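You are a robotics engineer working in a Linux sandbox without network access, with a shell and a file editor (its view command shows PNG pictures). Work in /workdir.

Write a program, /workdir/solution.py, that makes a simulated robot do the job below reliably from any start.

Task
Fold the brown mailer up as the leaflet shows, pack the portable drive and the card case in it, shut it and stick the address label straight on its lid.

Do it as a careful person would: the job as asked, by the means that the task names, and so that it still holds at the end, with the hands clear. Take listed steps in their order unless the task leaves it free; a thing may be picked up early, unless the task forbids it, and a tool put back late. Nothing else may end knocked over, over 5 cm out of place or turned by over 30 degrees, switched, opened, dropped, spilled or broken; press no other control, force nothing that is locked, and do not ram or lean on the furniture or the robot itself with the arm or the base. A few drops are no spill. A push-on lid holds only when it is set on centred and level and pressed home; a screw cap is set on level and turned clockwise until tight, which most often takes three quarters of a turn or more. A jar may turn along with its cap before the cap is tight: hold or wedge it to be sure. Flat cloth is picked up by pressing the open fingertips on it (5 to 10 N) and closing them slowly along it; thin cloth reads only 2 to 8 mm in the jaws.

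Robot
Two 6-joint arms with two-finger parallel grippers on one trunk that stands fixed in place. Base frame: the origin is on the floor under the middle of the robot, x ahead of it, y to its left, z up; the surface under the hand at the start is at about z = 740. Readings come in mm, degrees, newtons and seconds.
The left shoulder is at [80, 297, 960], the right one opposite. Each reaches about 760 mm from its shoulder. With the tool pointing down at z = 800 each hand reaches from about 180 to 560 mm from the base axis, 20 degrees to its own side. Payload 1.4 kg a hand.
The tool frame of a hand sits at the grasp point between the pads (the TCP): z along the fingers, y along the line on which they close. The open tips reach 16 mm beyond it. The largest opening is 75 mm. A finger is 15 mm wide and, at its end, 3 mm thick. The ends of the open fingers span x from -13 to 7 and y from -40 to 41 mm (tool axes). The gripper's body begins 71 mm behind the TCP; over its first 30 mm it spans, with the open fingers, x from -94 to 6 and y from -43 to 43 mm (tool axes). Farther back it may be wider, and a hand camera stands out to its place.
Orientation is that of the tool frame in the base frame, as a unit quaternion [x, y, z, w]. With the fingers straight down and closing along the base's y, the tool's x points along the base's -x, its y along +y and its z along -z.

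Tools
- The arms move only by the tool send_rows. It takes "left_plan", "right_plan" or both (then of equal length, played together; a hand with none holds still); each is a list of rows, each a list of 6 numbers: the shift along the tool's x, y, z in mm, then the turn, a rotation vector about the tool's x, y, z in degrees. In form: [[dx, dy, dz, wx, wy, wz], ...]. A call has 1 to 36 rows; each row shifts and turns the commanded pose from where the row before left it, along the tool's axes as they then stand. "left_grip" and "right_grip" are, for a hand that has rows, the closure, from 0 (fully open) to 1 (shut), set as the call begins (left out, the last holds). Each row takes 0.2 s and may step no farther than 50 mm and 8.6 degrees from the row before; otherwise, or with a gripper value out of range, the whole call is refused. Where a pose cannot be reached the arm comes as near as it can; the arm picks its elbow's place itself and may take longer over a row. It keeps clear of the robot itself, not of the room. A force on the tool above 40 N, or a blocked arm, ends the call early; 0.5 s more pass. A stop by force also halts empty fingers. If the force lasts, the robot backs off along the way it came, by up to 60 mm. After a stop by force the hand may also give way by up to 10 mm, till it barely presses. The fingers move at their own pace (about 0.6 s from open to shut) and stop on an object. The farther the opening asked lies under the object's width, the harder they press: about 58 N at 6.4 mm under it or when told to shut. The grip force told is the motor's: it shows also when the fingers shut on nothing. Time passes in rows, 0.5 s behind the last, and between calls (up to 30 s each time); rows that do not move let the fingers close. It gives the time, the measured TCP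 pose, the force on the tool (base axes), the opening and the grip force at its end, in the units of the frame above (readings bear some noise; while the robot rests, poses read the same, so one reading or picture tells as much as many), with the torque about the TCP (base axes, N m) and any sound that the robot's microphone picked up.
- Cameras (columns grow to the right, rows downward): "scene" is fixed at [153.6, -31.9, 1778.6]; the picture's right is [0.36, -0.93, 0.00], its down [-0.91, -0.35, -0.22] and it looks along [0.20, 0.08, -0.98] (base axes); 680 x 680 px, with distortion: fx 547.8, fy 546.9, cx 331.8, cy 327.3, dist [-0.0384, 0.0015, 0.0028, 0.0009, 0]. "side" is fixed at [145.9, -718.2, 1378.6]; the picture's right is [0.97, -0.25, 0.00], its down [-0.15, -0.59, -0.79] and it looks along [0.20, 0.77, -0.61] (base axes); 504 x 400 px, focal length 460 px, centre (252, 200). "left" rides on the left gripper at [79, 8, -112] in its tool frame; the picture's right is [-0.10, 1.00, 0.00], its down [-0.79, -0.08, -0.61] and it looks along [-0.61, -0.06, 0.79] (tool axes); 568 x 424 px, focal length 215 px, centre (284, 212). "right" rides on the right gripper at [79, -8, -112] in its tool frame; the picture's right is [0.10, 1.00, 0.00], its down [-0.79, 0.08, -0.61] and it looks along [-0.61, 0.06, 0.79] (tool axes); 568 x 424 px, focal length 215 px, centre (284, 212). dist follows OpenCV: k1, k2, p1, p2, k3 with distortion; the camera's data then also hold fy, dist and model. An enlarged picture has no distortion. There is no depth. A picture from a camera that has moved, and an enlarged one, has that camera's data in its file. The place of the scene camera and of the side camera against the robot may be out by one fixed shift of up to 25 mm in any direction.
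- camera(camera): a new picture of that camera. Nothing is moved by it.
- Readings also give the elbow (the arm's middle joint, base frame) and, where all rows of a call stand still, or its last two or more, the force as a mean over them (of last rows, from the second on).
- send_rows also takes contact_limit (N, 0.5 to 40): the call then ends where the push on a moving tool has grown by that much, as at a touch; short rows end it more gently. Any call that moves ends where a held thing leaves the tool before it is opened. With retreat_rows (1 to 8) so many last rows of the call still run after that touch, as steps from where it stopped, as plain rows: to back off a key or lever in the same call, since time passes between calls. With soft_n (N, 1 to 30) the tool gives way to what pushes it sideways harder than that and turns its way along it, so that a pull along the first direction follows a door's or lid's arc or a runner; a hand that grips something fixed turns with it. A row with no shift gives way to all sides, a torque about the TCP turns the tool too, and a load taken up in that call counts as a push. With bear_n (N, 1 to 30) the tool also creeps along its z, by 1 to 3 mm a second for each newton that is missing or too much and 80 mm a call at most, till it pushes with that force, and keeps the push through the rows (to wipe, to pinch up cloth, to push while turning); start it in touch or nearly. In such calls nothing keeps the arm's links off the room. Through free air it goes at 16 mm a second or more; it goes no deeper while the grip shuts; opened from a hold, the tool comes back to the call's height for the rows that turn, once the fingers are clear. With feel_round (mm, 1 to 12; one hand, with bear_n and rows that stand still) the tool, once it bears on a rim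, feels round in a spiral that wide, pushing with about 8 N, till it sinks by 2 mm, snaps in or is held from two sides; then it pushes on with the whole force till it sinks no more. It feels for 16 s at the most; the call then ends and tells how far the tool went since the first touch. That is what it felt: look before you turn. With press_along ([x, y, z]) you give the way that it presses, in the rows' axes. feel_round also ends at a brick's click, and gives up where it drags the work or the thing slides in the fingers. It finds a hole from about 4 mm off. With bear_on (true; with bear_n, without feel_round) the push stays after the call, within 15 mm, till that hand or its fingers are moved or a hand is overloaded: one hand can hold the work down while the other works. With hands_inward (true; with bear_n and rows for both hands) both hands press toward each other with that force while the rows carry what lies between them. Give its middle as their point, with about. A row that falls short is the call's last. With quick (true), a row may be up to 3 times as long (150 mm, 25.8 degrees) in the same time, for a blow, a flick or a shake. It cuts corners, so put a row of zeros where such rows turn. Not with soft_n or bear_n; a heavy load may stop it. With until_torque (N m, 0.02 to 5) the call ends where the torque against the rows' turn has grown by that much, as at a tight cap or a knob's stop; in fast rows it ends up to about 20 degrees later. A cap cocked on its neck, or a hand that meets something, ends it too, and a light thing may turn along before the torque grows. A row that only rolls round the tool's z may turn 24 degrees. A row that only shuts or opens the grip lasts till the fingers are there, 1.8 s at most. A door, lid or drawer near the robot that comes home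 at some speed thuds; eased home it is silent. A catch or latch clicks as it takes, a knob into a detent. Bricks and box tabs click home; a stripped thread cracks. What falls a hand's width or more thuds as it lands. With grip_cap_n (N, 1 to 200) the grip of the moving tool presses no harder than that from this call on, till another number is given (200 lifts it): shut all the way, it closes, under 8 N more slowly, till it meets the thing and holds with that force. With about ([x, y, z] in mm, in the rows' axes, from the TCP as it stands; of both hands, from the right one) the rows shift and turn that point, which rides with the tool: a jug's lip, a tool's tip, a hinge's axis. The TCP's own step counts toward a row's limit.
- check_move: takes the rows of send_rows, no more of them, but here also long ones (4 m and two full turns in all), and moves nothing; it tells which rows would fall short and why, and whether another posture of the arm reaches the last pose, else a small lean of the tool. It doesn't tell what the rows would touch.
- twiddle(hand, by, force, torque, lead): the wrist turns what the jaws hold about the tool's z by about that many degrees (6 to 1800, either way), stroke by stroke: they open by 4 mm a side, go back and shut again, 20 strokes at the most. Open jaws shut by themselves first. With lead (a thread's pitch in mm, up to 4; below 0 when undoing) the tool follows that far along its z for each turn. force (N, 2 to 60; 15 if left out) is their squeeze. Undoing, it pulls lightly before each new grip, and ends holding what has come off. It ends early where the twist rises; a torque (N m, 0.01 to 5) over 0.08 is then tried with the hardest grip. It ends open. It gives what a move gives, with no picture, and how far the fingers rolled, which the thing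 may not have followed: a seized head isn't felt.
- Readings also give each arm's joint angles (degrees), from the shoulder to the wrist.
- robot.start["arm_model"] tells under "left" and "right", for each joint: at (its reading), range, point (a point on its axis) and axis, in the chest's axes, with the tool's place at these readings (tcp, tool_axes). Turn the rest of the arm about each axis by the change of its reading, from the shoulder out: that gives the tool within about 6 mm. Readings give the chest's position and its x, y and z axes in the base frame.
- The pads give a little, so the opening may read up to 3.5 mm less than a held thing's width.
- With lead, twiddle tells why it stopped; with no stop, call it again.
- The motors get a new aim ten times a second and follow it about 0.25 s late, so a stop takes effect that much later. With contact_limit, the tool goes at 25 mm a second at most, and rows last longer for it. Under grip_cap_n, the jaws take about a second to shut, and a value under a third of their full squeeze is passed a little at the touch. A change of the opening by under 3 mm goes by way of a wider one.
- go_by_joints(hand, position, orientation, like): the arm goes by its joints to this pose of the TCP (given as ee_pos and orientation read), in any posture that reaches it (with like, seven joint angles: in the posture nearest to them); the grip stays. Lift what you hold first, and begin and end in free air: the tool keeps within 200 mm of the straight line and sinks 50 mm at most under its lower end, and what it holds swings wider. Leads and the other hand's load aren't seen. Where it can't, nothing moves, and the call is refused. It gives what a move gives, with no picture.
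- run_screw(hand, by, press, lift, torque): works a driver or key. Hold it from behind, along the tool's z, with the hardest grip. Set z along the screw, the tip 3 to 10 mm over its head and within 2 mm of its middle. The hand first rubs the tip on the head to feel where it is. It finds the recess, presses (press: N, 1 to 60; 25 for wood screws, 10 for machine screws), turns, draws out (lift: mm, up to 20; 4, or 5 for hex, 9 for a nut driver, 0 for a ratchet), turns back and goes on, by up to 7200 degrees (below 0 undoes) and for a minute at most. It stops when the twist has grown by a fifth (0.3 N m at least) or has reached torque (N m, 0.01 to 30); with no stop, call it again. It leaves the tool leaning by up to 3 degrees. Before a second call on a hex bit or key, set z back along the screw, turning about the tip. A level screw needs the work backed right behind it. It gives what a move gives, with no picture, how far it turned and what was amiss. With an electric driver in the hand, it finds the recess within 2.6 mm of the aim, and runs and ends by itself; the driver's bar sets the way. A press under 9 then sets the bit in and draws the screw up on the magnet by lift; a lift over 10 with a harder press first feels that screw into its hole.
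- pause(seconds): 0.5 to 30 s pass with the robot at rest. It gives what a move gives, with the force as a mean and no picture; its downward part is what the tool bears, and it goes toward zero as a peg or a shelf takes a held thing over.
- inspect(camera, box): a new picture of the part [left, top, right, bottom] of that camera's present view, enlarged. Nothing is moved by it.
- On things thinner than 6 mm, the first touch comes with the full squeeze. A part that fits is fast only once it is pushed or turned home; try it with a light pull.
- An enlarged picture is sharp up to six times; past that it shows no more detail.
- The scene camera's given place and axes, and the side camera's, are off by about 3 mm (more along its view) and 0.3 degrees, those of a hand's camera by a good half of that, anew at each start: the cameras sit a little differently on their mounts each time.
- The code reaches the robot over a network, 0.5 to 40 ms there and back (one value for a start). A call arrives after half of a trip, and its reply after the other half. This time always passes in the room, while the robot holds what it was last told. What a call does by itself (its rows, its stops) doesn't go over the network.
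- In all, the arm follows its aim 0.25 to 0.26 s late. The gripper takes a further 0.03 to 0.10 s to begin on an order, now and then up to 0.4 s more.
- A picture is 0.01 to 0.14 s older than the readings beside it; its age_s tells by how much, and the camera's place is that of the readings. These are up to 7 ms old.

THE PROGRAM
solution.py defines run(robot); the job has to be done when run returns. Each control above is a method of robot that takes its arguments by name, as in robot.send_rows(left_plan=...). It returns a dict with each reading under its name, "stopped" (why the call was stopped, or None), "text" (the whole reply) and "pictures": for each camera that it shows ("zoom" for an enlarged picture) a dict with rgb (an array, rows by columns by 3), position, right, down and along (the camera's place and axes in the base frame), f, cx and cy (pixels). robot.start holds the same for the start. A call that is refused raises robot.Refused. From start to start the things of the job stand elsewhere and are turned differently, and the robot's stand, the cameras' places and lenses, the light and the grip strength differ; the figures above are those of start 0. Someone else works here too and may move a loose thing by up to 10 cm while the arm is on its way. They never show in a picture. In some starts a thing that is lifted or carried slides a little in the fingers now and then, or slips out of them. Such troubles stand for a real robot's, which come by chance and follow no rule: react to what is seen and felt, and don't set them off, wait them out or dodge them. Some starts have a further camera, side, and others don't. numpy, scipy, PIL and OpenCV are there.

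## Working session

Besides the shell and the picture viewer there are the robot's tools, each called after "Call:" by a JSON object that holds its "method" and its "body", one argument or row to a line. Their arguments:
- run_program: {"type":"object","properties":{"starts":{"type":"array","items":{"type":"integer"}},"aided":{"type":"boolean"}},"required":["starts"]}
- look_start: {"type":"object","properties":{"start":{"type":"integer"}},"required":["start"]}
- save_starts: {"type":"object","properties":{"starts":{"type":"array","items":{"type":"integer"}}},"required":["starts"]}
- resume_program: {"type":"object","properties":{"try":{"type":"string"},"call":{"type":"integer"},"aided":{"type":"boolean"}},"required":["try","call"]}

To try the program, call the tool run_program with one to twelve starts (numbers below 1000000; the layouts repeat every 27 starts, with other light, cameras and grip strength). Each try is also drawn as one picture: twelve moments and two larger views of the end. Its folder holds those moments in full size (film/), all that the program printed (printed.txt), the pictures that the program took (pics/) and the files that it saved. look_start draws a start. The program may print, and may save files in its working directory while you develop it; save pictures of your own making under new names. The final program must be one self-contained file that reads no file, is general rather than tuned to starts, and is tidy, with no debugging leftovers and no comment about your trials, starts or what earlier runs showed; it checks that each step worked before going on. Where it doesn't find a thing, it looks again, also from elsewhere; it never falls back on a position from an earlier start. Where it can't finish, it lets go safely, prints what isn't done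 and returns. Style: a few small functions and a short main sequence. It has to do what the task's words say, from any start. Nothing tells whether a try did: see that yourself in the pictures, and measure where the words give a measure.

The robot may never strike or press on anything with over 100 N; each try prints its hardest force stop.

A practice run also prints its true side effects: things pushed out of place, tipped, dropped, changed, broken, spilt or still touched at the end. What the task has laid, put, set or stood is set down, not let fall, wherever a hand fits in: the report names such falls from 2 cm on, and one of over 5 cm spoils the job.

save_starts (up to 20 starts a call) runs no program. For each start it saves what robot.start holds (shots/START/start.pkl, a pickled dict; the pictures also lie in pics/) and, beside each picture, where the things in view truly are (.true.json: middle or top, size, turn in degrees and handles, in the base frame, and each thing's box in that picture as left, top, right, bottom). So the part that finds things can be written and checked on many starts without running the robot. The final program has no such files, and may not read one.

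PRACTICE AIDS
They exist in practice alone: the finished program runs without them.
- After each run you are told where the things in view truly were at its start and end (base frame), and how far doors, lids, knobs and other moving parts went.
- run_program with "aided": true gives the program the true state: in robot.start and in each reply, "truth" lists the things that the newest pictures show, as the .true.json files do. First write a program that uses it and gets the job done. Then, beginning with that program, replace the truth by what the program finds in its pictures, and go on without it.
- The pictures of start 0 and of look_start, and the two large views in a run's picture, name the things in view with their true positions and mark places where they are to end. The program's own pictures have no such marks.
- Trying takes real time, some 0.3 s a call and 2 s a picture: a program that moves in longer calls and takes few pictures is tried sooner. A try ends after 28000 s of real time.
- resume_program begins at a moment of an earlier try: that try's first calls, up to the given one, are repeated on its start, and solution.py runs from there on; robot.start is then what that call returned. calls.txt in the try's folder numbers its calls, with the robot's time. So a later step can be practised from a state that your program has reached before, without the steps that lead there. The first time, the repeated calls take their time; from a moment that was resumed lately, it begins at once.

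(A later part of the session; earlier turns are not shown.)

```bash
cd /workdir; cat dev/a_geom.py dev/b_see.py dev/c_arm.py
```

```text
"""Folds a roll-end mailer, packs it, shuts it and labels it. Units: mm, degrees, newtons."""
from itertools import accumulate, product

import cv2
import numpy as np
from scipy.linalg import block_diag
from scipy.spatial.transform import Rotation

# ---------------------------------------------------------------- frames

X, Y, Z = np.eye(3)
TABLE = 740.0
SIDE = {"left": 1, "right": -1}
HAND = {1: "left", -1: "right"}
DOWN = np.diag([-1.0, 1.0, -1.0])


def vec(*values):
    return np.array(values, float)


def unit(v):
    return v / np.maximum(np.linalg.norm(v, axis=-1, keepdims=True), 1e-9)


def sind(a):
    return np.sin(np.radians(a))


def cosd(a):
    return np.cos(np.radians(a))


def wrap(a, period=360.0):
    return (a + period / 2) % period - period / 2


def turn(vector):
    """Rotation matrix of a rotation vector."""
    return cv2.Rodrigues(np.radians(np.asarray(vector, float)))[0]


def turn_of(R):
    return np.degrees(Rotation.from_matrix(R[:3, :3]).as_rotvec())


def pose(p=(0, 0, 0), R=np.eye(3)):
    T = np.eye(4)
    T[:3, :3], T[:3, 3] = R, p
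    return T


def inv(T):
    return pose(-T[:3, :3].T @ T[:3, 3], T[:3, :3].T)


def apply(T, points):
    return np.asarray(points, float) @ T[:3, :3].T + T[:3, 3]


def about(point, vector):
    R = turn(vector)
    return pose(point - R @ point, R)


def on_table(x, y, heading):
    return pose((x, y, TABLE), turn(Z * heading))


def heading_of(T):
    return np.degrees(np.arctan2(T[1, 0], T[0, 0]))


# ---------------------------------------------------------------- the mailer's pattern
# Mailer frame: origin under the middle of the floor, x toward the lid, y to the left, z up.

HALF = 1.25
DEPTH, WIDTH, HEIGHT = 61.5, 98.3, 63.0
EAR, WING, LID = 95.0, 87.2, 120.0


def mirrored(half):
    return half + [(x, -y) for x, y in half[::-1]]


def pattern():
    """Each panel's parent, a point on its crease, the crease's axis and its outline when flat."""
    panels = {
        "floor": (None, (0, 0), X, mirrored([(-DEPTH, WIDTH), (DEPTH, WIDTH)])),
        "front": ("floor", (-DEPTH, 0), Y,
                  mirrored([(-113, 0.1), (-116, 7.5), (-123.7, 10.5), (-123.7, EAR), (-DEPTH, EAR)])),
        "back": ("floor", (DEPTH, 0), -Y, mirrored([(DEPTH, EAR), (124.6, EAR)])),
        "lid": ("back", (124.6, 0), -Y, mirrored([(124.6, WING), (244.6, WING)])),
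        "flap": ("lid", (244.6, 0), -Y,
                 mirrored([(244.6, 83), (279, 83), (287.5, 81.3), (294.6, 76.6), (299.3, 69.4), (301, 61)])),
    }
    ear = [(64.5, EAR), (64.5, 147.5), (68.3, 151.5), (106, 151.5), (119.5, 126), (121.7, EAR)]
    wing = [(127.5, WING), (128.6, 95), (133, 104.5), (140, 114), (150, 123), (162, 131.5), (178, 141.2),
            (218.6, 141.2), (238, WING)]

    def strip(*half):
        return list(half) + [(-x, y) for x, y in half[::-1]]

    sided = {
        "front ear": ("front", EAR, [(-x, y) for x, y in ear]),
        "back ear": ("back", EAR, ear),
        "wing": ("lid", WING, wing),
        "outer": ("floor", WIDTH, strip((61, WIDTH), (62.7, 104), (62.7, 161.3))),
        "top": ("outer", 161.3, strip((58.5, 161.3), (58.3, 168))),
        "inner": ("top", 168, strip((58.3, 168), (55.3, 228.3), (44, 228.3), (42, 231.5), (22, 231.5), (20, 228.3))),
    }
    for s in (1, -1):
        for name, (parent, crease, outline) in sided.items():
            panels[name, s] = (parent if parent in panels else (parent, s), (0, s * crease), s * X,
                               [(x, s * y) for x, y in outline])
    return {name: (parent, vec(*crease, HALF), axis, np.array([(x, y, HALF) for x, y in outline]))
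            for name, (parent, crease, axis, outline) in panels.items()}


PANELS = pattern()


def folded(angles):
    """Pose of each panel in the mailer frame for these crease angles."""
    poses = {None: np.eye(4)}
    for name, (parent, crease, axis, _) in PANELS.items():
        poses[name] = poses[parent] @ about(crease, axis * angles.get(name, 0.0))
    return poses


def inside(outline, points):
    a, b = outline[:, None, :2], np.roll(outline, 1, 0)[:, None, :2]
    x, y = points[:, 0], points[:, 1]
    spans = (a[..., 1] > y) != (b[..., 1] > y)
    cut = a[..., 0] + (y - a[..., 1]) * (b[..., 0] - a[..., 0]) / (b[..., 1] - a[..., 1] + 1e-12)
    return (spans & (x < cut)).sum(0) % 2 == 1


def rim_samples(outline, spacing=5.0):
    """Points along an outline, and the outward direction at each."""
    ahead = np.roll(outline, -1, 0)
    sense = np.sign(np.cross(outline, ahead)[:, 2].sum())
    points, outward = [], []
    for a, b in zip(outline, ahead):
        n = int(np.linalg.norm(b - a) / spacing)
        points += [a + (b - a) * (i + 0.5) / n for i in range(n)]
        outward += [sense * np.cross(unit(b - a), Z)] * n
    return np.array(points), np.array(outward)


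RIMS = {name: rim_samples(panel[3]) for name, panel in PANELS.items()}


def covered(poses, eye, points, before=np.inf, skip=None):
    """Which rays from the eye through the points meet a panel (with before: that far ahead of the point)."""
    hit = np.zeros(len(points), bool)
    reach = np.linalg.norm(points - eye, axis=1)
    for name, panel in PANELS.items():
        if name != skip:
            T = inv(poses[name])
            e, p = apply(T, eye), apply(T, points)
            t = (HALF - e[2]) / (p[:, 2] - e[2] + 1e-9)
            near = (t > 0) & (((1 - t) * reach > before) | np.isinf(before))
            hit |= near & inside(panel[3], e + t[:, None] * (p - e))
    return hit


# ---------------------------------------------------------------- pictures

class View:
    """A picture with its camera; self.T places the camera in the base frame."""

    def __init__(self, picture):
        self.rgb = picture["rgb"]
        axes = np.stack([picture["right"], picture["down"], picture["along"]], 1)
        self.T = pose(picture["position"], Rotation.from_matrix(axes).as_matrix())
        self.f = vec(picture["f"], picture.get("fy", picture["f"]))
        self.centre = vec(picture["cx"], picture["cy"]) - 0.5
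        self.dist = picture.get("dist", np.zeros(5))
        self.log = np.log(cv2.GaussianBlur(self.rgb.astype(np.float32), (0, 0), 0.7) + 6)
        self.warmth = self.log[..., 0] - self.log[..., 2]
        self.clear = np.ones(self.rgb.shape[:2], np.float32)

    def pixels(self, seen):
        """Pixels of points given in the camera's own frame."""
        x, y = (seen[..., i] / np.maximum(seen[..., 2], 1.0) for i in (0, 1))
        k1, k2, p1, p2, k3 = self.dist
        r = np.minimum(x * x + y * y, 2.0)
        gain = 1 + k1 * r + k2 * r ** 2 + k3 * r ** 3
        bent = [x * gain + 2 * p1 * x * y + p2 * (r + 2 * x * x), y * gain + p1 * (r + 2 * y * y) + 2 * p2 * x * y]
        return np.stack(bent, -1) * self.f + self.centre

    def project(self, points):
        return self.pixels(apply(inv(self.T), points))

    def hide(self, parts, margin):
        """Marks the pixels that these convex parts cover as not to be trusted."""
        for part in parts:
            seen = apply(inv(self.T), part)
            if (seen[:, 2] > 20).sum() > 2:
                hull = cv2.convexHull(np.clip(self.pixels(seen[seen[:, 2] > 20]), -5e3, 5e3).astype(np.int32))
                cv2.fillConvexPoly(self.clear, hull, 0)
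                cv2.polylines(self.clear, [hull], True, 0, 2 * margin)

    def sample(self, image, pixels):
        grid = np.clip(pixels, -1e4, 1e4).astype(np.float32)
        return cv2.remap(image, grid[..., 0], grid[..., 1], cv2.INTER_LINEAR, borderValue=0)


def outline_points(angles, eye):
    """The points of the mailer's outline as seen from the eye: (panel, points when flat, outward directions)."""
    poses, parts = folded(angles), []
    for name, (points, outward) in RIMS.items():
        T = poses[name]
        rays = unit(points - apply(inv(T), eye))
        across = unit(np.cross(rays, np.cross(Z, outward)))
        across *= np.sign(np.sum(across * outward, 1))[:, None]
        edge = points + HALF * np.sign(across[:, 2:]) * Z
        free = ~covered(poses, eye, apply(T, edge + 4 * across))
        free &= covered(poses, eye, apply(T, edge - 4 * across))
        if free.any():
            parts.append((name, edge[free], across[free]))
    return parts


def place_parts(parts, angles, offset=0.0):
    poses = folded(angles)
    return np.vstack([apply(poses[name], edge + offset * across) for name, edge, across in parts])


def find_edges(view, at, normal, span):
    """Along each normal: how far off the step from card to no card lies, and whether there is one."""
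    steps = np.arange(-span - 2, span + 2.01, 0.5)
    line = at[:, None] + steps[:, None] * normal[:, None]
    profile = view.sample(view.warmth, line)
    drop = profile[:, :-8] - profile[:, 8:]
    drop[(drop > 1.3)] = 0
    best = np.argmax(drop * (1 - 0.3 * np.abs(steps[4:-4]) / span), 1)
    rows = np.arange(len(at))[:, None]
    window = profile[rows, best[:, None] + np.arange(9)]
    slope = np.maximum(window[:, :-1] - window[:, 1:], 0) ** 2 + 1e-12
    shift = steps[best] + 0.25 + 0.5 * (slope @ np.arange(8)) / slope.sum(1)
    visible = view.sample(view.clear, line).min(1) > 0.99
    return shift, visible & (drop[rows[:, 0], best] > 0.2), visible


def fit_outline(views, model, prior, spans, start):
    """Fits model(x) -> (the mailer's pose in each camera, crease angles) to the outline; x has mean 0 and this prior.

    Returns x, its covariance and the share of the outline in view that was found where the model has it."""
    x, firmness = np.array(start, float), np.linalg.inv(prior)
    for span in spans:
        places, angles = model(x)
        matches, in_view = [], 0
        for view, T in zip(views, places):
            parts = outline_points(angles, inv(T)[:3, 3])
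            at = view.pixels(apply(T, place_parts(parts, angles)))
            normal = unit(view.pixels(apply(T, place_parts(parts, angles, 1.0))) - at)
            shift, good, visible = find_edges(view, at, normal, span)
            matches.append((view, parts, good, normal, np.sum(at * normal, 1) + shift))
            in_view += visible.sum()

        def misses(y):
            places, angles = model(y)
            return np.concatenate([(np.sum(v.pixels(apply(T, place_parts(parts, angles))) * normal, 1) - aim)[good]
                                   for (v, parts, good, normal, aim), T in zip(matches, places)])

        miss = misses(x)
        J = np.stack([(misses(x + 0.1 * d) - miss) / 0.1 for d in np.eye(len(x))], 1)
        step = np.zeros(len(x))
        for scale in (span / 2, span / 3, span / 4, span / 4):
            weight = 0.5 / (1 + ((miss + J @ step) / scale) ** 2) ** 2
            information = J.T @ (weight[:, None] * J) + firmness
            step = -np.linalg.solve(information, J.T @ (weight * miss) + firmness @ x)
        x = x + step
    return x, np.linalg.inv(information), np.sum(np.abs(miss + J @ step) < 1.2) / max(in_view, 20)


# ---------------------------------------------------------------- the arms

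WRIST = vec(44.1, 0, 166.3)
TIP = vec(0, 0, 16)
AXES = (2, 1, 1, 1, 0, 2)
STIFFNESS = vec(250, 450, 300, 18, 14, 7) * 1000 * np.radians(1) ** 2
LIMITS = np.array([(-140, 140), (-88, 118), (16, 175), (-88, 88), (-88, 88), (-118, 118)], float)


def hand(x, y, z, heading=0.0, lean_x=0.0, lean_y=0.0):
    """A tool pose by its fingertips' place, the heading of the fingers' broad side and the hand's lean."""
    R = turn((-lean_y, lean_x, 0)) @ turn(Z * heading) @ DOWN
    return pose(vec(x, y, z) - R @ TIP, R)


def hand_values(T):
    up = -T[:3, 2]
    lean = unit(up[:2]) * np.degrees(np.arccos(np.clip(up[2], -1, 1)))
    return vec(*apply(T, TIP), heading_of(turn((lean[1], -lean[0], 0)) @ T[:3, :3] @ DOWN), *lean)


def joints_for(s, T):
    """Joint angles (azimuth, shoulder, elbow, pitch, yaw, roll) that put hand s at the poses T."""
    wrist = T[:, :3, 3] - T[:, :3, :3] @ WRIST - vec(60, 300 * s, 960)
    azimuth = np.degrees(np.arctan2(wrist[:, 1], wrist[:, 0]))
    M = Rotation.from_euler("z", -azimuth[:, None], degrees=True).as_matrix() @ T[:, :3, :3]
    pitch = np.degrees(np.arctan2(M[:, 0, 2], M[:, 2, 2])) % 360
    yaw = -np.degrees(np.arcsin(np.clip(M[:, 1, 2], -1, 1)))
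    roll = np.degrees(np.arctan2(M[:, 1, 0], M[:, 1, 1]))
    out, up = np.hypot(wrist[:, 0], wrist[:, 1]) - 20 - 74 * sind(pitch), wrist[:, 2] - 74 * cosd(pitch)
    reach = np.hypot(out, up)
    bend = np.degrees(np.arccos(np.clip((reach ** 2 - 264 ** 2 - 252.25 ** 2) / (2 * 264 * 252.25), -1, 1)))
    shoulder = np.degrees(np.arctan2(out, up) - np.arctan2(252.25 * sind(bend), 264 + 252.25 * cosd(bend)))
    elbow = bend + 13.76 - np.maximum(reach - 516.25, 0)
    return np.stack([azimuth, shoulder, elbow, pitch - shoulder - bend - 13.76, yaw, roll], 1)


def joint_room(s, T):
    """How far the joints stay from their ends at each of the poses T."""
    q = joints_for(s, np.array(T))
    return np.minimum(q - LIMITS[:, 0], LIMITS[:, 1] - q).min(1)


def joint_frames(s, T):
    q = joints_for(s, T[None])[0]
    steps = [pose((60, 300 * s, 960), turn(Z * q[0])), pose(20 * X, turn(Y * q[1])),
             pose(264 * Z, turn(Y * (q[2] - 13.76))), pose(252.25 * Z, turn(Y * (q[3] + 13.76))),
             pose(74 * Z, turn(X * q[4])), pose(R=turn(Z * q[5]))]
    return list(accumulate(steps, np.matmul))


def twist(axis, point, centre):
    return np.r_[np.radians(np.cross(axis, centre - point)), axis]


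# What an arm's readings may miss: joint offsets, sag, shift and tilt of its mount, shift of its camera.
FAULT_MEAN = {s: np.zeros(19) for s in (1, -1)}
FAULT_SIGMA = np.r_[1, 1, 1, 2, 1.2, 1.5, 0.3, 0.3, 1, 0.5, 0.5, 7, 3, 3, 0.6, 0.8, 1.5, 1.5, 1.5]


def fault_effects(s, T, camera=False):
    """How each fault shifts and turns the tool (or its camera) about the TCP."""
    frames, tcp = joint_frames(s, T), T[:3, 3]
    weight = apply(T, (-54, 0, -126))
    joints = [twist(F[:3, axis], F[:3, 3], tcp) for F, axis in zip(frames, AXES)]
    sag = [j * (np.cross(F[:3, 3] - weight, Z) @ j[3:]) / 100 for F, j in zip(frames[1:], joints[1:])]
    tilt = [twist(axis, frames[0][:3, 3], tcp) for axis in (X, Y)]
    return np.vstack([joints, sag, np.eye(3, 6), tilt, np.c_[T[:3, :3].T * camera, np.zeros((3, 3))]]).T


def nudged(T, change, centre):
    return pose(change[:3]) @ about(centre, change[3:]) @ T


def give(s, T, force):
    """How far the command must lie beyond pose T (shift and turn) for the fingertips to push with this force."""
    joints = np.array([twist(F[:3, axis], F[:3, 3], apply(T, TIP)) for F, axis in zip(joint_frames(s, T), AXES)])
    return (joints[:, :3] @ force / STIFFNESS) @ joints


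def corners(x, y, z):
    return np.array(list(product(x, y, z)), float)


def hand_parts(s, opening):
    """Corner points, in the tool frame, of convex parts that together hold the hand; the last two are its camera."""
    sections = [(16, -6, 2.5), (-14, -32, 7), (-35, -50, 15), (-52, -95, 23), (-72, -95, 38)]
    parts = []
    for side in (1, -1):
        rings = [corners((6, x), (side * opening / 2, side * (opening / 2 + t)), [z]) for z, x, t in sections]
        parts += [np.vstack(rings[:3]), np.vstack(rings[2:])]
    return parts + [corners((-95, 6), (-50, 50), (-71, -101)), corners((-80, -8), (-36, 36), (-101, -200)),
                    corners((-10, 80), (-5 + 5 * s, 5 + 5 * s), (-125, -142)),
                    corners((72, 103), (8 * s - 14, 8 * s + 14), (-112, -144))]


# The upper arm, the forearm, the wrist and its motor, each in the frame of its joint.
LINKS = [(1, corners((-45, 45), (-45, 45), (-45, 309))), (2, corners((-38, 38), (-38, 38), (-38, 285))),
         (3, corners((-32, 32), (-38, 38), (-32, 106))), (3, corners((-102, -25), (-31, 31), (25, 106)))]


def arm_parts(s, T, opening):
    frames = joint_frames(s, T)
    return [apply(T, part) for part in hand_parts(s, opening)] + [apply(frames[i], part) for i, part in LINKS]


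CHEST = corners((-100, 150), (-400, 400), (860, 897))
SKIN = {s: np.vstack([(a + b) / 2 for part in hand_parts(s, 0)[4:] for a, b in product(part, part)]) for s in HAND}


def room(s, poses):
    """The least of the joints' room (degrees) and a third of the hand's distance from the chest, at each pose."""
    poses = np.array(poses)
    skin = SKIN[s] @ poses[:, :3, :3].transpose(0, 2, 1) + poses[:, None, :3, 3]
    outside = np.maximum(skin - CHEST.max(0), CHEST.min(0) - skin).max(2).min(1)
    return np.minimum(joint_room(s, poses), outside / 3)


def within_reach(s, T, wanted=6.0):
    """T, leant forward or back about the fingertips by as little as the arm needs."""
    leans = np.array(sorted(range(-30, 31, 2), key=abs))
    poses = [about(apply(T, TIP), Y * lean) @ T for lean in leans]
    return poses[np.argmax(np.minimum(room(s, poses), wanted))]
```

```bash
cd /workdir; cat dev/d_rig.py dev/f_fold.py dev/z_dev.py build.py
```

```text
# ---------------------------------------------------------------- the robot, and what it believes

class Stuck(Exception):
    """A step could not be brought to its end."""


FAULTS = {1: slice(0, 19), -1: slice(19, 38), "scene": slice(38, 44), "mailer": slice(44, 47)}


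class Rig:
    """Moves the hands to true poses; keeps one Gaussian belief about the arms' faults, the scene camera's
    and the mailer's place, and refines it with every picture."""

    def __init__(self, robot):
        self.robot, self.reply = robot, robot.start
        self.scene = View(robot.start["pictures"]["scene"])
        self.aim = {s: self.reading(s) for s in HAND}
        self.mean = np.r_[FAULT_MEAN[1], FAULT_MEAN[-1], np.zeros(9)]
        self.cov = np.diag(np.r_[FAULT_SIGMA, FAULT_SIGMA, 12, 12, 12, 0.3, 0.3, 0.3, 30, 30, 10] ** 2)
        self.angles = {name: 0.0 for name in PANELS if name != "floor"}

    @property
    def mailer(self):
        return on_table(*self.mean[FAULTS["mailer"]])

    def reading(self, s):
        quaternion = self.reply[HAND[s] + "_orientation"]
        return pose(self.reply[HAND[s] + "_ee_pos"], Rotation.from_quat(quaternion).as_matrix())

    def opening(self, s):
        return self.reply[HAND[s] + "_grip_width"]

    def corrected(self, s, T, sign=1):
        return nudged(T, sign * fault_effects(s, T) @ self.mean[FAULTS[s]], T[:3, 3])

    def where(self, s):
        return self.corrected(s, self.reading(s))

    def aimed(self, s):
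        return self.corrected(s, self.aim[s])

    def at(self, s, x, y, z, heading=0.0, lean_x=0.0, lean_y=0.0):
        """A pose in the mailer's frame, given as for the left hand and mirrored for the right."""
        return within_reach(s, self.mailer @ hand(x, s * y, z, s * heading, lean_x, s * lean_y))

    def row_poses(self, paths, step):
        """Poses, row by row, through each hand's waypoints; the hands pass their waypoints together."""
        last = {s: hand_values(self.aim[s]) for s in paths}
        poses = {s: [] for s in paths}
        for i in range(max(map(len, paths.values()))):
            goal = {s: hand_values(self.corrected(s, path[min(i, len(path) - 1)], -1)) for s, path in paths.items()}
            change = np.array([goal[s] - last[s] for s in paths])
            turning = np.hypot(change[:, 3], np.linalg.norm(change[:, 4:], axis=1)).max()
            n = int(max(np.linalg.norm(change[:, :3], axis=1).max() / step, turning / 6.5)) + 1
            for s in paths:
                poses[s] += [hand(*values) for values in np.linspace(last[s], goal[s], n + 1)[1:]]
            last = goal
        return poses

    def move(self, paths, step=40, grip=None, wait=0, **extra):
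        """Takes each hand along its path in rows of this many mm, after setting its grip."""
        poses = self.row_poses(paths, step)
        for s in paths:
            poses[s] += [poses[s][-1]] * wait
            if joint_room(s, poses[s]).min() < 0:
                raise Stuck(f"a pose lies beyond the {HAND[s]} arm's reach")
        for first in range(0, len(poses[s]), 36):
            orders = {}
            for s in paths:
                way = [self.aim[s]] + poses[s][first:first + 36]
                rows = [inv(a) @ b for a, b in zip(way, way[1:])]
                orders[HAND[s] + "_plan"] = [np.r_[row[:3, 3], turn_of(row)].tolist() for row in rows]
                self.aim[s] = way[-1]
                if grip is not None:
                    orders[HAND[s] + "_grip"] = float(grip)
            self.reply = self.robot.send_rows(**orders, **extra)
            if self.reply["stopped"] or "out of reach" in self.reply["text"]:
                self.aim.update({s: self.reading(s) for s in paths})
                raise Stuck(self.reply["stopped"] or "a hand fell short of its aim")

    def grip(self, s, closure, force=200):
        self.move({s: [self.aimed(s)]}, grip=closure, wait=5, grip_cap_n=force)

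    def touch(self, s, T, start=7.0, lowest=-9.0):
        """Lowers the hand from above T till it bears on something. Returns T at the height of that touch."""
        for height in np.arange(start, lowest, -2.0):
            self.move({s: [pose(height * Z) @ T]}, step=15)
            if self.reply[HAND[s] + "_wrist_force"][2] > 4.5:
                break
        return pose((self.where(s)[2, 3] - T[2, 3]) * Z) @ T

    def pushing(self, s, T, force):
        """The aim that presses the fingertips, held at T, with this force (mailer's axes, mirrored for the right)."""
        return nudged(T, give(s, T, self.mailer[:3, :3] @ (vec(1, s, 1) * force)), apply(T, TIP))

    def view(self, camera, centre=None, radius=300):
        """A new picture: of a hand's camera, or of the scene camera enlarged round a point."""
        if camera in HAND:
            view = View(self.robot.camera(camera=HAND[camera])["pictures"][HAND[camera]])
        else:
            centre = apply(self.mailer, (60, 0, 40)) if centre is None else centre
            half = radius * self.scene.f[0] / np.linalg.norm(centre - self.scene.T[:3, 3])
            middle = np.clip(self.scene.project(centre), half, np.array(self.scene.rgb.shape[1::-1]) - half)
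            box = np.r_[middle - half, middle + half].round().astype(int).tolist()
            view = View(self.robot.inspect(camera="scene", box=box)["pictures"]["zoom"])
        view.camera, view.read = camera, view.T
        view.centre_of_turn = (self.reading(camera) if camera in HAND else view.T)[:3, 3]
        view.effects = np.zeros((6, len(self.mean)))
        view.effects[:, FAULTS[camera]] = fault_effects(camera, self.reading(camera), True) if camera in HAND else np.eye(6)
        view.T = nudged(view.read, view.effects @ self.mean, view.centre_of_turn)
        for s in HAND:
            parts = arm_parts(s, self.where(s), self.opening(s))
            view.hide(parts[:6] if s == camera else parts, 5)
        view.hide([CHEST], 5)
        return view

    def look(self, cameras, moved=3.0, bent=(), guesses=({},)):
        """Fits the mailer to new pictures. It may have moved by so much, and the bent creases may be far off
        their last angle or one of the guesses. Returns the share of its outline that was found."""
        views = [self.view(camera) for camera in cameras]
        self.cov[FAULTS["mailer"], FAULTS["mailer"]] += np.diag([moved, moved, moved / 3]) ** 2
        H = np.vstack([view.effects for view in views] + [np.eye(len(self.mean))[FAULTS["mailer"]]])
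        play = [vec(0.8, 0.8, 0.8, 0.35, 0.35, 0.25) * (1 if c in HAND else 0.05) for c in cameras]
        spread = H @ self.cov @ H.T + np.diag(np.r_[np.concatenate(play), 0, 0, 0] ** 2)
        prior = block_diag(spread, np.diag([12.0 if name in bent else 1.0 for name in self.angles]) ** 2)
        expected, n = H @ self.mean, len(H)
        fits = []
        for guess in guesses:
            angles = {**self.angles, **guess}

            def model(x):
                z = expected + x[:n]
                places = [inv(nudged(v.read, z[6 * i:6 * i + 6], v.centre_of_turn)) @ on_table(*z[-3:])
                          for i, v in enumerate(views)]
                return places, {name: angle + change for (name, angle), change in zip(angles.items(), x[n:])}

            x, cov, share = fit_outline(views, model, prior, (20, 12, 7, 4, 2.5, 2), np.zeros(len(prior)))
            fits.append((share, x[:n], cov[:n, :n], model(x)[1]))
        share, x, cov, angles = max(fits, key=lambda fit: fit[0])
        if share > 0.5:
            gain = self.cov @ H.T @ np.linalg.inv(spread)
            self.mean, self.cov = self.mean + gain @ x, self.cov - gain @ (spread - cov) @ gain.T
            self.angles = angles
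        for view in views:
            view.T = nudged(view.read, view.effects @ self.mean, view.centre_of_turn)
        self.views = views
        return share


# ---------------------------------------------------------------- folding

READY = (-20, 230, 130, -60, 0, 10)
PRESS = 20.0


def go(rig, s, *places, **options):
    rig.move({s: [rig.at(s, *place) for place in places]}, **options)


def raised(T, height):
    return pose(height * Z) @ T


def hold_down(rig, s, x, y, *lean, grip=1.0, force=PRESS):
    """Pins the card to the table with the fingertips; returns the pose in which they touch it."""
    go(rig, s, (x, y, 70, *lean), (x, y, 25, *lean), grip=grip)
    T = rig.touch(s, rig.at(s, x, y, 3, *lean))
    rig.move({s: [rig.pushing(s, T, -force * Z)]}, step=12)
    return T


def let_up(rig, s, pin):
    rig.move({s: [pin, raised(pin, 12)]}, step=10)
    rig.move({s: [raised(pin, 70)]})


def scoop(rig, s, pin, x, crease, edge, lean_x, push):
    """Bends a flat flap up: one pad slides along the table to its edge, pushes on it and takes it along."""
    length = edge - crease

    def pad(angle, out=0.0, up=0.0):
        place = (x, crease + length * cosd(angle) + out, length * sind(angle) + up)
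        return rig.at(s, *place, 0, lean_x, 14) @ pose((0, -15 * s, 0))

    rig.move({s: [pad(0, 6, 100), pad(0, 6, 20)]}, grip=0.6)
    level = (rig.touch(s, pad(0, 6, 2)) - pad(0, 6))[2, 3]
    counter = {-s: [rig.pushing(-s, pin, (0, -push / 2, -PRESS))]}
    rig.move({s: [rig.pushing(s, pad(0, 0, level), (0, -push, -8))], **counter}, step=8)
    rig.move({s: [rig.pushing(s, pad(0, 0, level + 4), (0, -push, 0))]}, step=1.5)
    rig.move({s: [rig.pushing(s, pad(a, 0, level), (0, -push, 2 - a / 12)) for a in (10, 20, 30, 40, 50)]}, step=3.5)
    rig.move({s: [pad(50), pad(40, 20), pad(40, 30, 50)], -s: [rig.pushing(-s, pin, -PRESS * Z)]}, step=15)


def wing_pinch(rig, s, tipped, back, wing, swivel):
    """The pose that holds a wing at these angles; the pads swivel on it, so that the arm can follow."""
    T = about(vec(-DEPTH, 0, HALF), -Y * tipped) @ folded({"back": back, ("wing", s): wing})["wing", s]
    return rig.mailer @ T @ pose((197, 117 * s, HALF), turn(Z * swivel * s) @ turn(-X * 90 * s) @ DOWN)


def carry_wing(rig, s, *stages, step=14):
    rig.move({s: [wing_pinch(rig, s, *stage) for stage in stages]}, step=step)


def pinch_wing(rig, s):
    T = wing_pinch(rig, s, 0, 0, 38, 22) @ pose((0, -7 * s, 0))
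    beside = pose(rig.mailer[:3, 1] * 50 * s) @ T
    rig.move({s: [raised(beside, 60), beside]}, grip=0.6)
    rig.move({s: [T]}, step=10)
    rig.grip(s, 1, force=15)


def leave_wing(rig, s):
    rig.grip(s, 0.6)
    rig.move({s: [rig.aimed(s) @ pose((0, 0, -60))]}, step=20)


def dwell(rig, seconds):
    """A fold that is held sets further."""
    rig.reply = rig.robot.pause(seconds=seconds)


def pin_side(rig, s):
    return hold_down(rig, s, 0, 185, -90, 0, 36, grip=0)


BACK_WAY = ((0, 15, 34, 15), (0, 30, 32, 8), (0, 45, 28, -2), (0, 60, 22, -15), (0, 75, 12, -27), (0, 90, 0, -37),
            (0, 105, -10, -38), (0, 120, -15, -38), (0, 135, -22, -38), (0, 150, -30, -40), (0, 160, -30, -34))


def set_back(rig, s):
    carry_wing(rig, s, (0, 65, 5, -22), (0, 85, 0, -35), *BACK_WAY[6:])
    dwell(rig, 30)
    carry_wing(rig, s, *BACK_WAY[-2:5:-1], (0, 95, 0, -38), step=20)
    leave_wing(rig, s)


def set_front(rig, s):
    """Pushes the front wall over as far as it goes and holds it there."""
    def finger(angle, force):
        lean = np.clip(angle - 100, -25, -12)
        face = max(lean + 98, angle)
        outward = vec(-sind(angle), 0, -cosd(angle))
        tip = vec(-DEPTH - 62 * cosd(angle), -75, 62 * sind(angle) + HALF) + 13 * vec(cosd(face), 0, -sind(face))
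        return rig.pushing(s, rig.at(s, *(tip + 3.5 * outward), -90, lean, 33), -force * outward - 2 * Z * (force > 4))

    go(rig, s, (-140, -75, 90, -90, -20, 33), (-135, -75, 13, -90, -25, 33), grip=1)
    way = ((25, 0), (45, 4), (60, 5), (75, 5), (90, 5), (110, 6), (130, 7), (148, 10))
    rig.move({s: [finger(*stage) for stage in way]}, step=8)
    dwell(rig, 30)
    rig.move({s: [finger(*stage) for stage in ((130, 4), (110, 2), (85, 0))]}, step=12)
    go(rig, s, (-90, -75, 55, -90, -20, 33), (-90, 0, 130, -90, -15, 20))


def turn_ear(rig, s, name, most):
    """Pushes an ear in beyond square with a fingertip, low down, and holds it there."""
    way = 1 if name == "back ear" else -1

    def finger(angle):
        T = folded({**rig.angles, (name, s): angle})[name, s]
        late = np.clip((angle - 90) / 45, 0, 1)
        lean = vec(48, -42, 33) + late * vec(7, -5, -11) if way > 0 else vec(-90, -12, 46) + late * vec(0, 6, 0)
        tip = apply(T, (way * (DEPTH + 24 - 7 * late), s * (EAR + 46), -3)) * (1, s, 1)
        return rig.pushing(s, rig.at(s, *tip, *lean), T[:3, 2] * (1, s, 1) * 1.5 * (angle > 10))

    outward = pose(rig.mailer[:3, 1] * 45 * s)
    start = min(rig.angles[name, s] - 22, 50)
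    rig.move({s: [raised(outward @ finger(start), 90), raised(outward @ finger(start), 15), finger(start)]}, grip=1)
    rig.move({s: [finger(angle) for angle in np.linspace(start, most, 8)[1:]]}, step=8)
    dwell(rig, 15)
    rig.move({s: [finger(110), finger(85), finger(60), raised(outward @ finger(60), 90)]}, step=15)


def lift_side(rig, s):
    """Pinches the curled end of a side flap and stands the flap up, so that it stays aslant."""
    def pinch(outer, rolled):
        T = folded({("outer", s): outer, ("top", s): rolled / 2, ("inner", s): rolled / 2})["inner", s]
        return rig.mailer @ T @ pose((0, 218 * s, HALF), turn(Z * 20 * s) @ turn(-X * 90 * s) @ DOWN)

    T = pinch(0, 36) @ pose((0, 4 * s, 0))
    beside = pose(rig.mailer[:3, 1] * 35 * s) @ T
    rig.move({s: [raised(beside, 50), beside]}, grip=0.6)
    rig.move({s: [T]}, step=10)
    rig.move({s: [pinch(5, 33)]}, grip=1, grip_cap_n=15, wait=6)
    way = ((20, 33), (45, 25), (65, 18), (85, 12), (97, 10), (70, 20), (48, 25))
    rig.move({s: [pinch(*stage) for stage in way]}, step=12)
    leave_wing(rig, s)


# ================================================================ development harness
import pickle, os, glob, time, traceback
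np.set_printoptions(precision=1, suppress=True, linewidth=200)
SHORT={'front wall':'front','back wall':'back','lid':'lid','tuck flap':'flap'}
for _s,_n in ((1,'left '),(-1,'right ')):
    SHORT.update({_n+'front ear':('front ear',_s),_n+'back ear':('back ear',_s),_n+'lid wing':('wing',_s),_n+'outer wall':('outer',_s),_n+'wall top':('top',_s),_n+'inner wall':('inner',_s)})
def nm(k): return k if isinstance(k,str) else ''.join(w[0] for w in k[0].split())+('L' if k[1]>0 else 'R')
class Counter:
    def __init__(s,robot,n=0): s.r=robot; s.n=n; s.start=robot.start; s.Refused=robot.Refused; s.truth={}; s.fresh={}; s.log=[]
    def __getattr__(s,name):
        f=getattr(s.r,name)
        def call(**kw):
            r=f(**kw); s.n+=1
            for l in r.get('text','').split('\n'):
                if name not in ('camera','inspect') and not l.startswith(('time_s','left_','right_','chest','left joints allow','right joints allow','truth')) and 'mean' not in l and l.strip(): print('  TXT',s.n,l[:250])
            if r.get('pictures'):
                for t in r.get('truth',[]): s.truth[t['name']]=t; s.fresh[t['name']]=t
            return r
        return call
def true_angles(d): return {SHORT[k[13:]]:t['now'] for k,t in d.items() if k[13:] in SHORT and 'now' in t}
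def report(rig,tag='',share=None):
    R=rig.robot; ta=true_angles(R.fresh); m=R.fresh.get('brown mailer'); R.fresh={}
    keys=[k for k in rig.angles if (abs(rig.angles[k])>3 or abs(ta.get(k,0))>3) and (share is not None or k in ta and abs(ta[k]-rig.angles[k])>1.5)]
    print(R.n,tag,'' if share is None else 'q%.2f'%share,'' if not m else 'box %.0f %.0f %.0f err %.0f %.0f %.0f%s'%(*rig.mean[44:47],*(rig.mean[44:46]-m['centre'][:2]),wrap(rig.mean[46]-m['yaw']-90,180),' TILT%s'%m['tilt'] if m['tilt']>0 else ''),' '.join(('%s=%.0f'%(nm(k),ta[k]) if k in ta and (share is None or abs(ta[k]-rig.angles[k])<2.5) else '%s=%.0f/%s'%(nm(k),rig.angles[k],'%.0f'%ta[k] if k in ta else '?')) for k in keys))
    return ta
def overlay(rig,v,scale=1):
    im=v.rgb[...,::-1].astype(np.float32); im=np.clip(im*110/im.mean(),0,255).astype(np.uint8); raw=im.copy()
    poses=folded(rig.angles); T=inv(v.T)@rig.mailer
    for n,p in PANELS.items():
        P=apply(T@poses[n],p[3])
        if P[:,2].min()>10: cv2.polylines(im,[(np.clip(v.pixels(P),-5000,5000)*16).astype(np.int32)],True,(0,255,0),1,cv2.LINE_AA,4)
    cs,_=cv2.findContours((v.clear<.5).astype(np.uint8),cv2.RETR_LIST,cv2.CHAIN_APPROX_SIMPLE); cv2.drawContours(im,cs,-1,(0,0,255),1)
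    return raw,im
_look=Rig.look
def dev_look(rig,cameras,*a,tag='look',**kw):
    before=(rig.mean.copy(),rig.cov.copy(),dict(rig.angles))
    share=_look(rig,cameras,*a,**kw); fresh=dict(rig.robot.fresh); ta=report(rig,tag,share)
    for v in rig.views:
        raw,im=overlay(rig,v); cv2.imwrite('o%03d_%s.jpg'%(rig.robot.n,v.camera),im); cv2.imwrite('r%03d_%s.jpg'%(rig.robot.n,v.camera),raw)
    if globals().get('CHEAT'): rig.angles.update(ta)
    return share
Rig.look=dev_look
def peek(rig,tag='',cams=('side',),radius=260):
    """picture + truth only"""
    R=rig.robot
    for c in cams:
        if c=='side': im=R.camera(camera='side')['pictures']['side']['rgb']
        elif c=='sidez':
            v=View(pickle.load(open('/workdir/shots/%d/start.pkl'%START,'rb'))['pictures']['side']); C=apply(rig.mailer,(30,0,70)); m=v.project(C); h=radius*v.f[0]/np.linalg.norm(C-v.T[:3,3])
            im=R.inspect(camera='side',box=[max(0,int(m[0]-h)),max(0,int(m[1]-h*.8)),min(504,int(m[0]+h)),min(400,int(m[1]+h*.8))])['pictures']['zoom']['rgb']
        else: im=rig.view(c,radius=radius).rgb
        im=im[...,::-1].astype(np.float32); cv2.imwrite('r%03d_%s.jpg'%(R.n,c),np.clip(im*110/im.mean(),0,255).astype(np.uint8))
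    ta=report(rig,tag); rig.angles.update(ta)
def say(rig,s,tag=''):
    v=hand_values(inv(rig.mailer)@rig.where(s))*[1,s,1,s,1,s]; a=hand_values(inv(rig.mailer)@rig.aimed(s))*[1,s,1,s,1,s]
    print(rig.robot.n,tag,HAND[s][0],'at',v,'lag',a-v,'F',np.array(rig.reply[HAND[s]+'_wrist_force']),'w',rig.opening(s))
def ck(rig,name):
    d={k:v for k,v in rig.__dict__.items() if k not in ('robot','views')}; d['n']=rig.robot.n; d['truth']=rig.robot.truth; d['scene']={k:v for k,v in rig.scene.__dict__.items() if k not in ('log','warmth','clear')}
    pickle.dump(d,open('ck_%s.pkl'%name,'wb')); print('CK',name,rig.robot.n)
def load_rig(robot):
    if not RESUME:
        rig=Rig(Counter(robot)); rig.robot.truth={t['name']:t for t in robot.start.get('truth',[])}; return rig
    d=pickle.load(open(RESUME,'rb')); rig=Rig.__new__(Rig); rig.robot=Counter(robot,d.pop('n')); rig.robot.truth=d.pop('truth'); rig.__dict__.update(d); rig.scene=View.__new__(View); rig.scene.__dict__.update(d['scene']); return rig
def setup(rig):
    m=rig.robot.truth['brown mailer']; rig.mean[44:47]=m['centre'][0]+3,m['centre'][1]-3,m['yaw']+91
    rig.cov[44:47,44:47]=np.diag([8,8,2.])**2
    rig.move({s:[rig.at(s,*READY)] for s in HAND},grip=1)
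    rig.look(['scene'])
    for s in HAND:
        for v in ((-20,120,120,-90,0,25),(70,70,100,0,-25,0),(-10,10,90,-45,0,0),(30,60,90,50,0,10)):
            go(rig,s,v); rig.look([s],moved=0)
        go(rig,s,READY)
    print(rig.mean[:19],rig.mean[19:38],rig.mean[38:44],sep='\n')
def closeup(rig,s,tag,box):
    R=rig.robot; im=R.inspect(camera=HAND[s],box=box)['pictures']['zoom']['rgb'][...,::-1].astype(np.float32)
    cv2.imwrite('r%03d_%s.jpg'%(R.n,tag),np.clip(im*110/im.mean(),0,255).astype(np.uint8)); rig.angles.update(report(rig,tag))
def tr(rig,s,tag,cam=None):
    if globals().get('MOCK'): return
    v=hand_values(inv(rig.mailer)@rig.where(s))*[1,s,1,s,1,s]
    peek(rig,'%s %s F%s'%(tag,v.round().astype(int),np.array(rig.reply[HAND[s]+'_wrist_force']).round().astype(int)),[cam or s])
"""build.py exp [try ck]: development build; build.py final: the program alone"""
import sys,glob,pickle,re
core=''.join(open(f).read() for f in sorted(glob.glob('/workdir/dev/[a-h]_*.py')))
if sys.argv[1]=='final': open('/workdir/solution.py','w').write(core)
else:
    res=None; start=10
    if len(sys.argv)>3:
        d=glob.glob('/workdir/runs/%03d_*%s'%(int(sys.argv[2].split(':')[0]),(sys.argv[2].split(':')+[''])[1]))[0]; res=f'{d}/ck_{sys.argv[3]}.pkl'; start=int(re.search(r'start(\d+)',d).group(1))
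        print('resume',d.split('/')[-1],pickle.load(open(res[:-4]+'.n','rb')) if False else [l for l in open(d+'/printed.txt') if l.startswith('CK '+sys.argv[3]+' ')])
    elif len(sys.argv)>2: start=int(sys.argv[2])
    open('/workdir/solution.py','w').write(core+f'\nRESUME={res!r}\nSTART={start}\nFROM={(sys.argv[3] if res else None)!r}\n'+open('/workdir/dev/z_dev.py').read()+open(f'/workdir/dev/{sys.argv[1]}.py').read())
```

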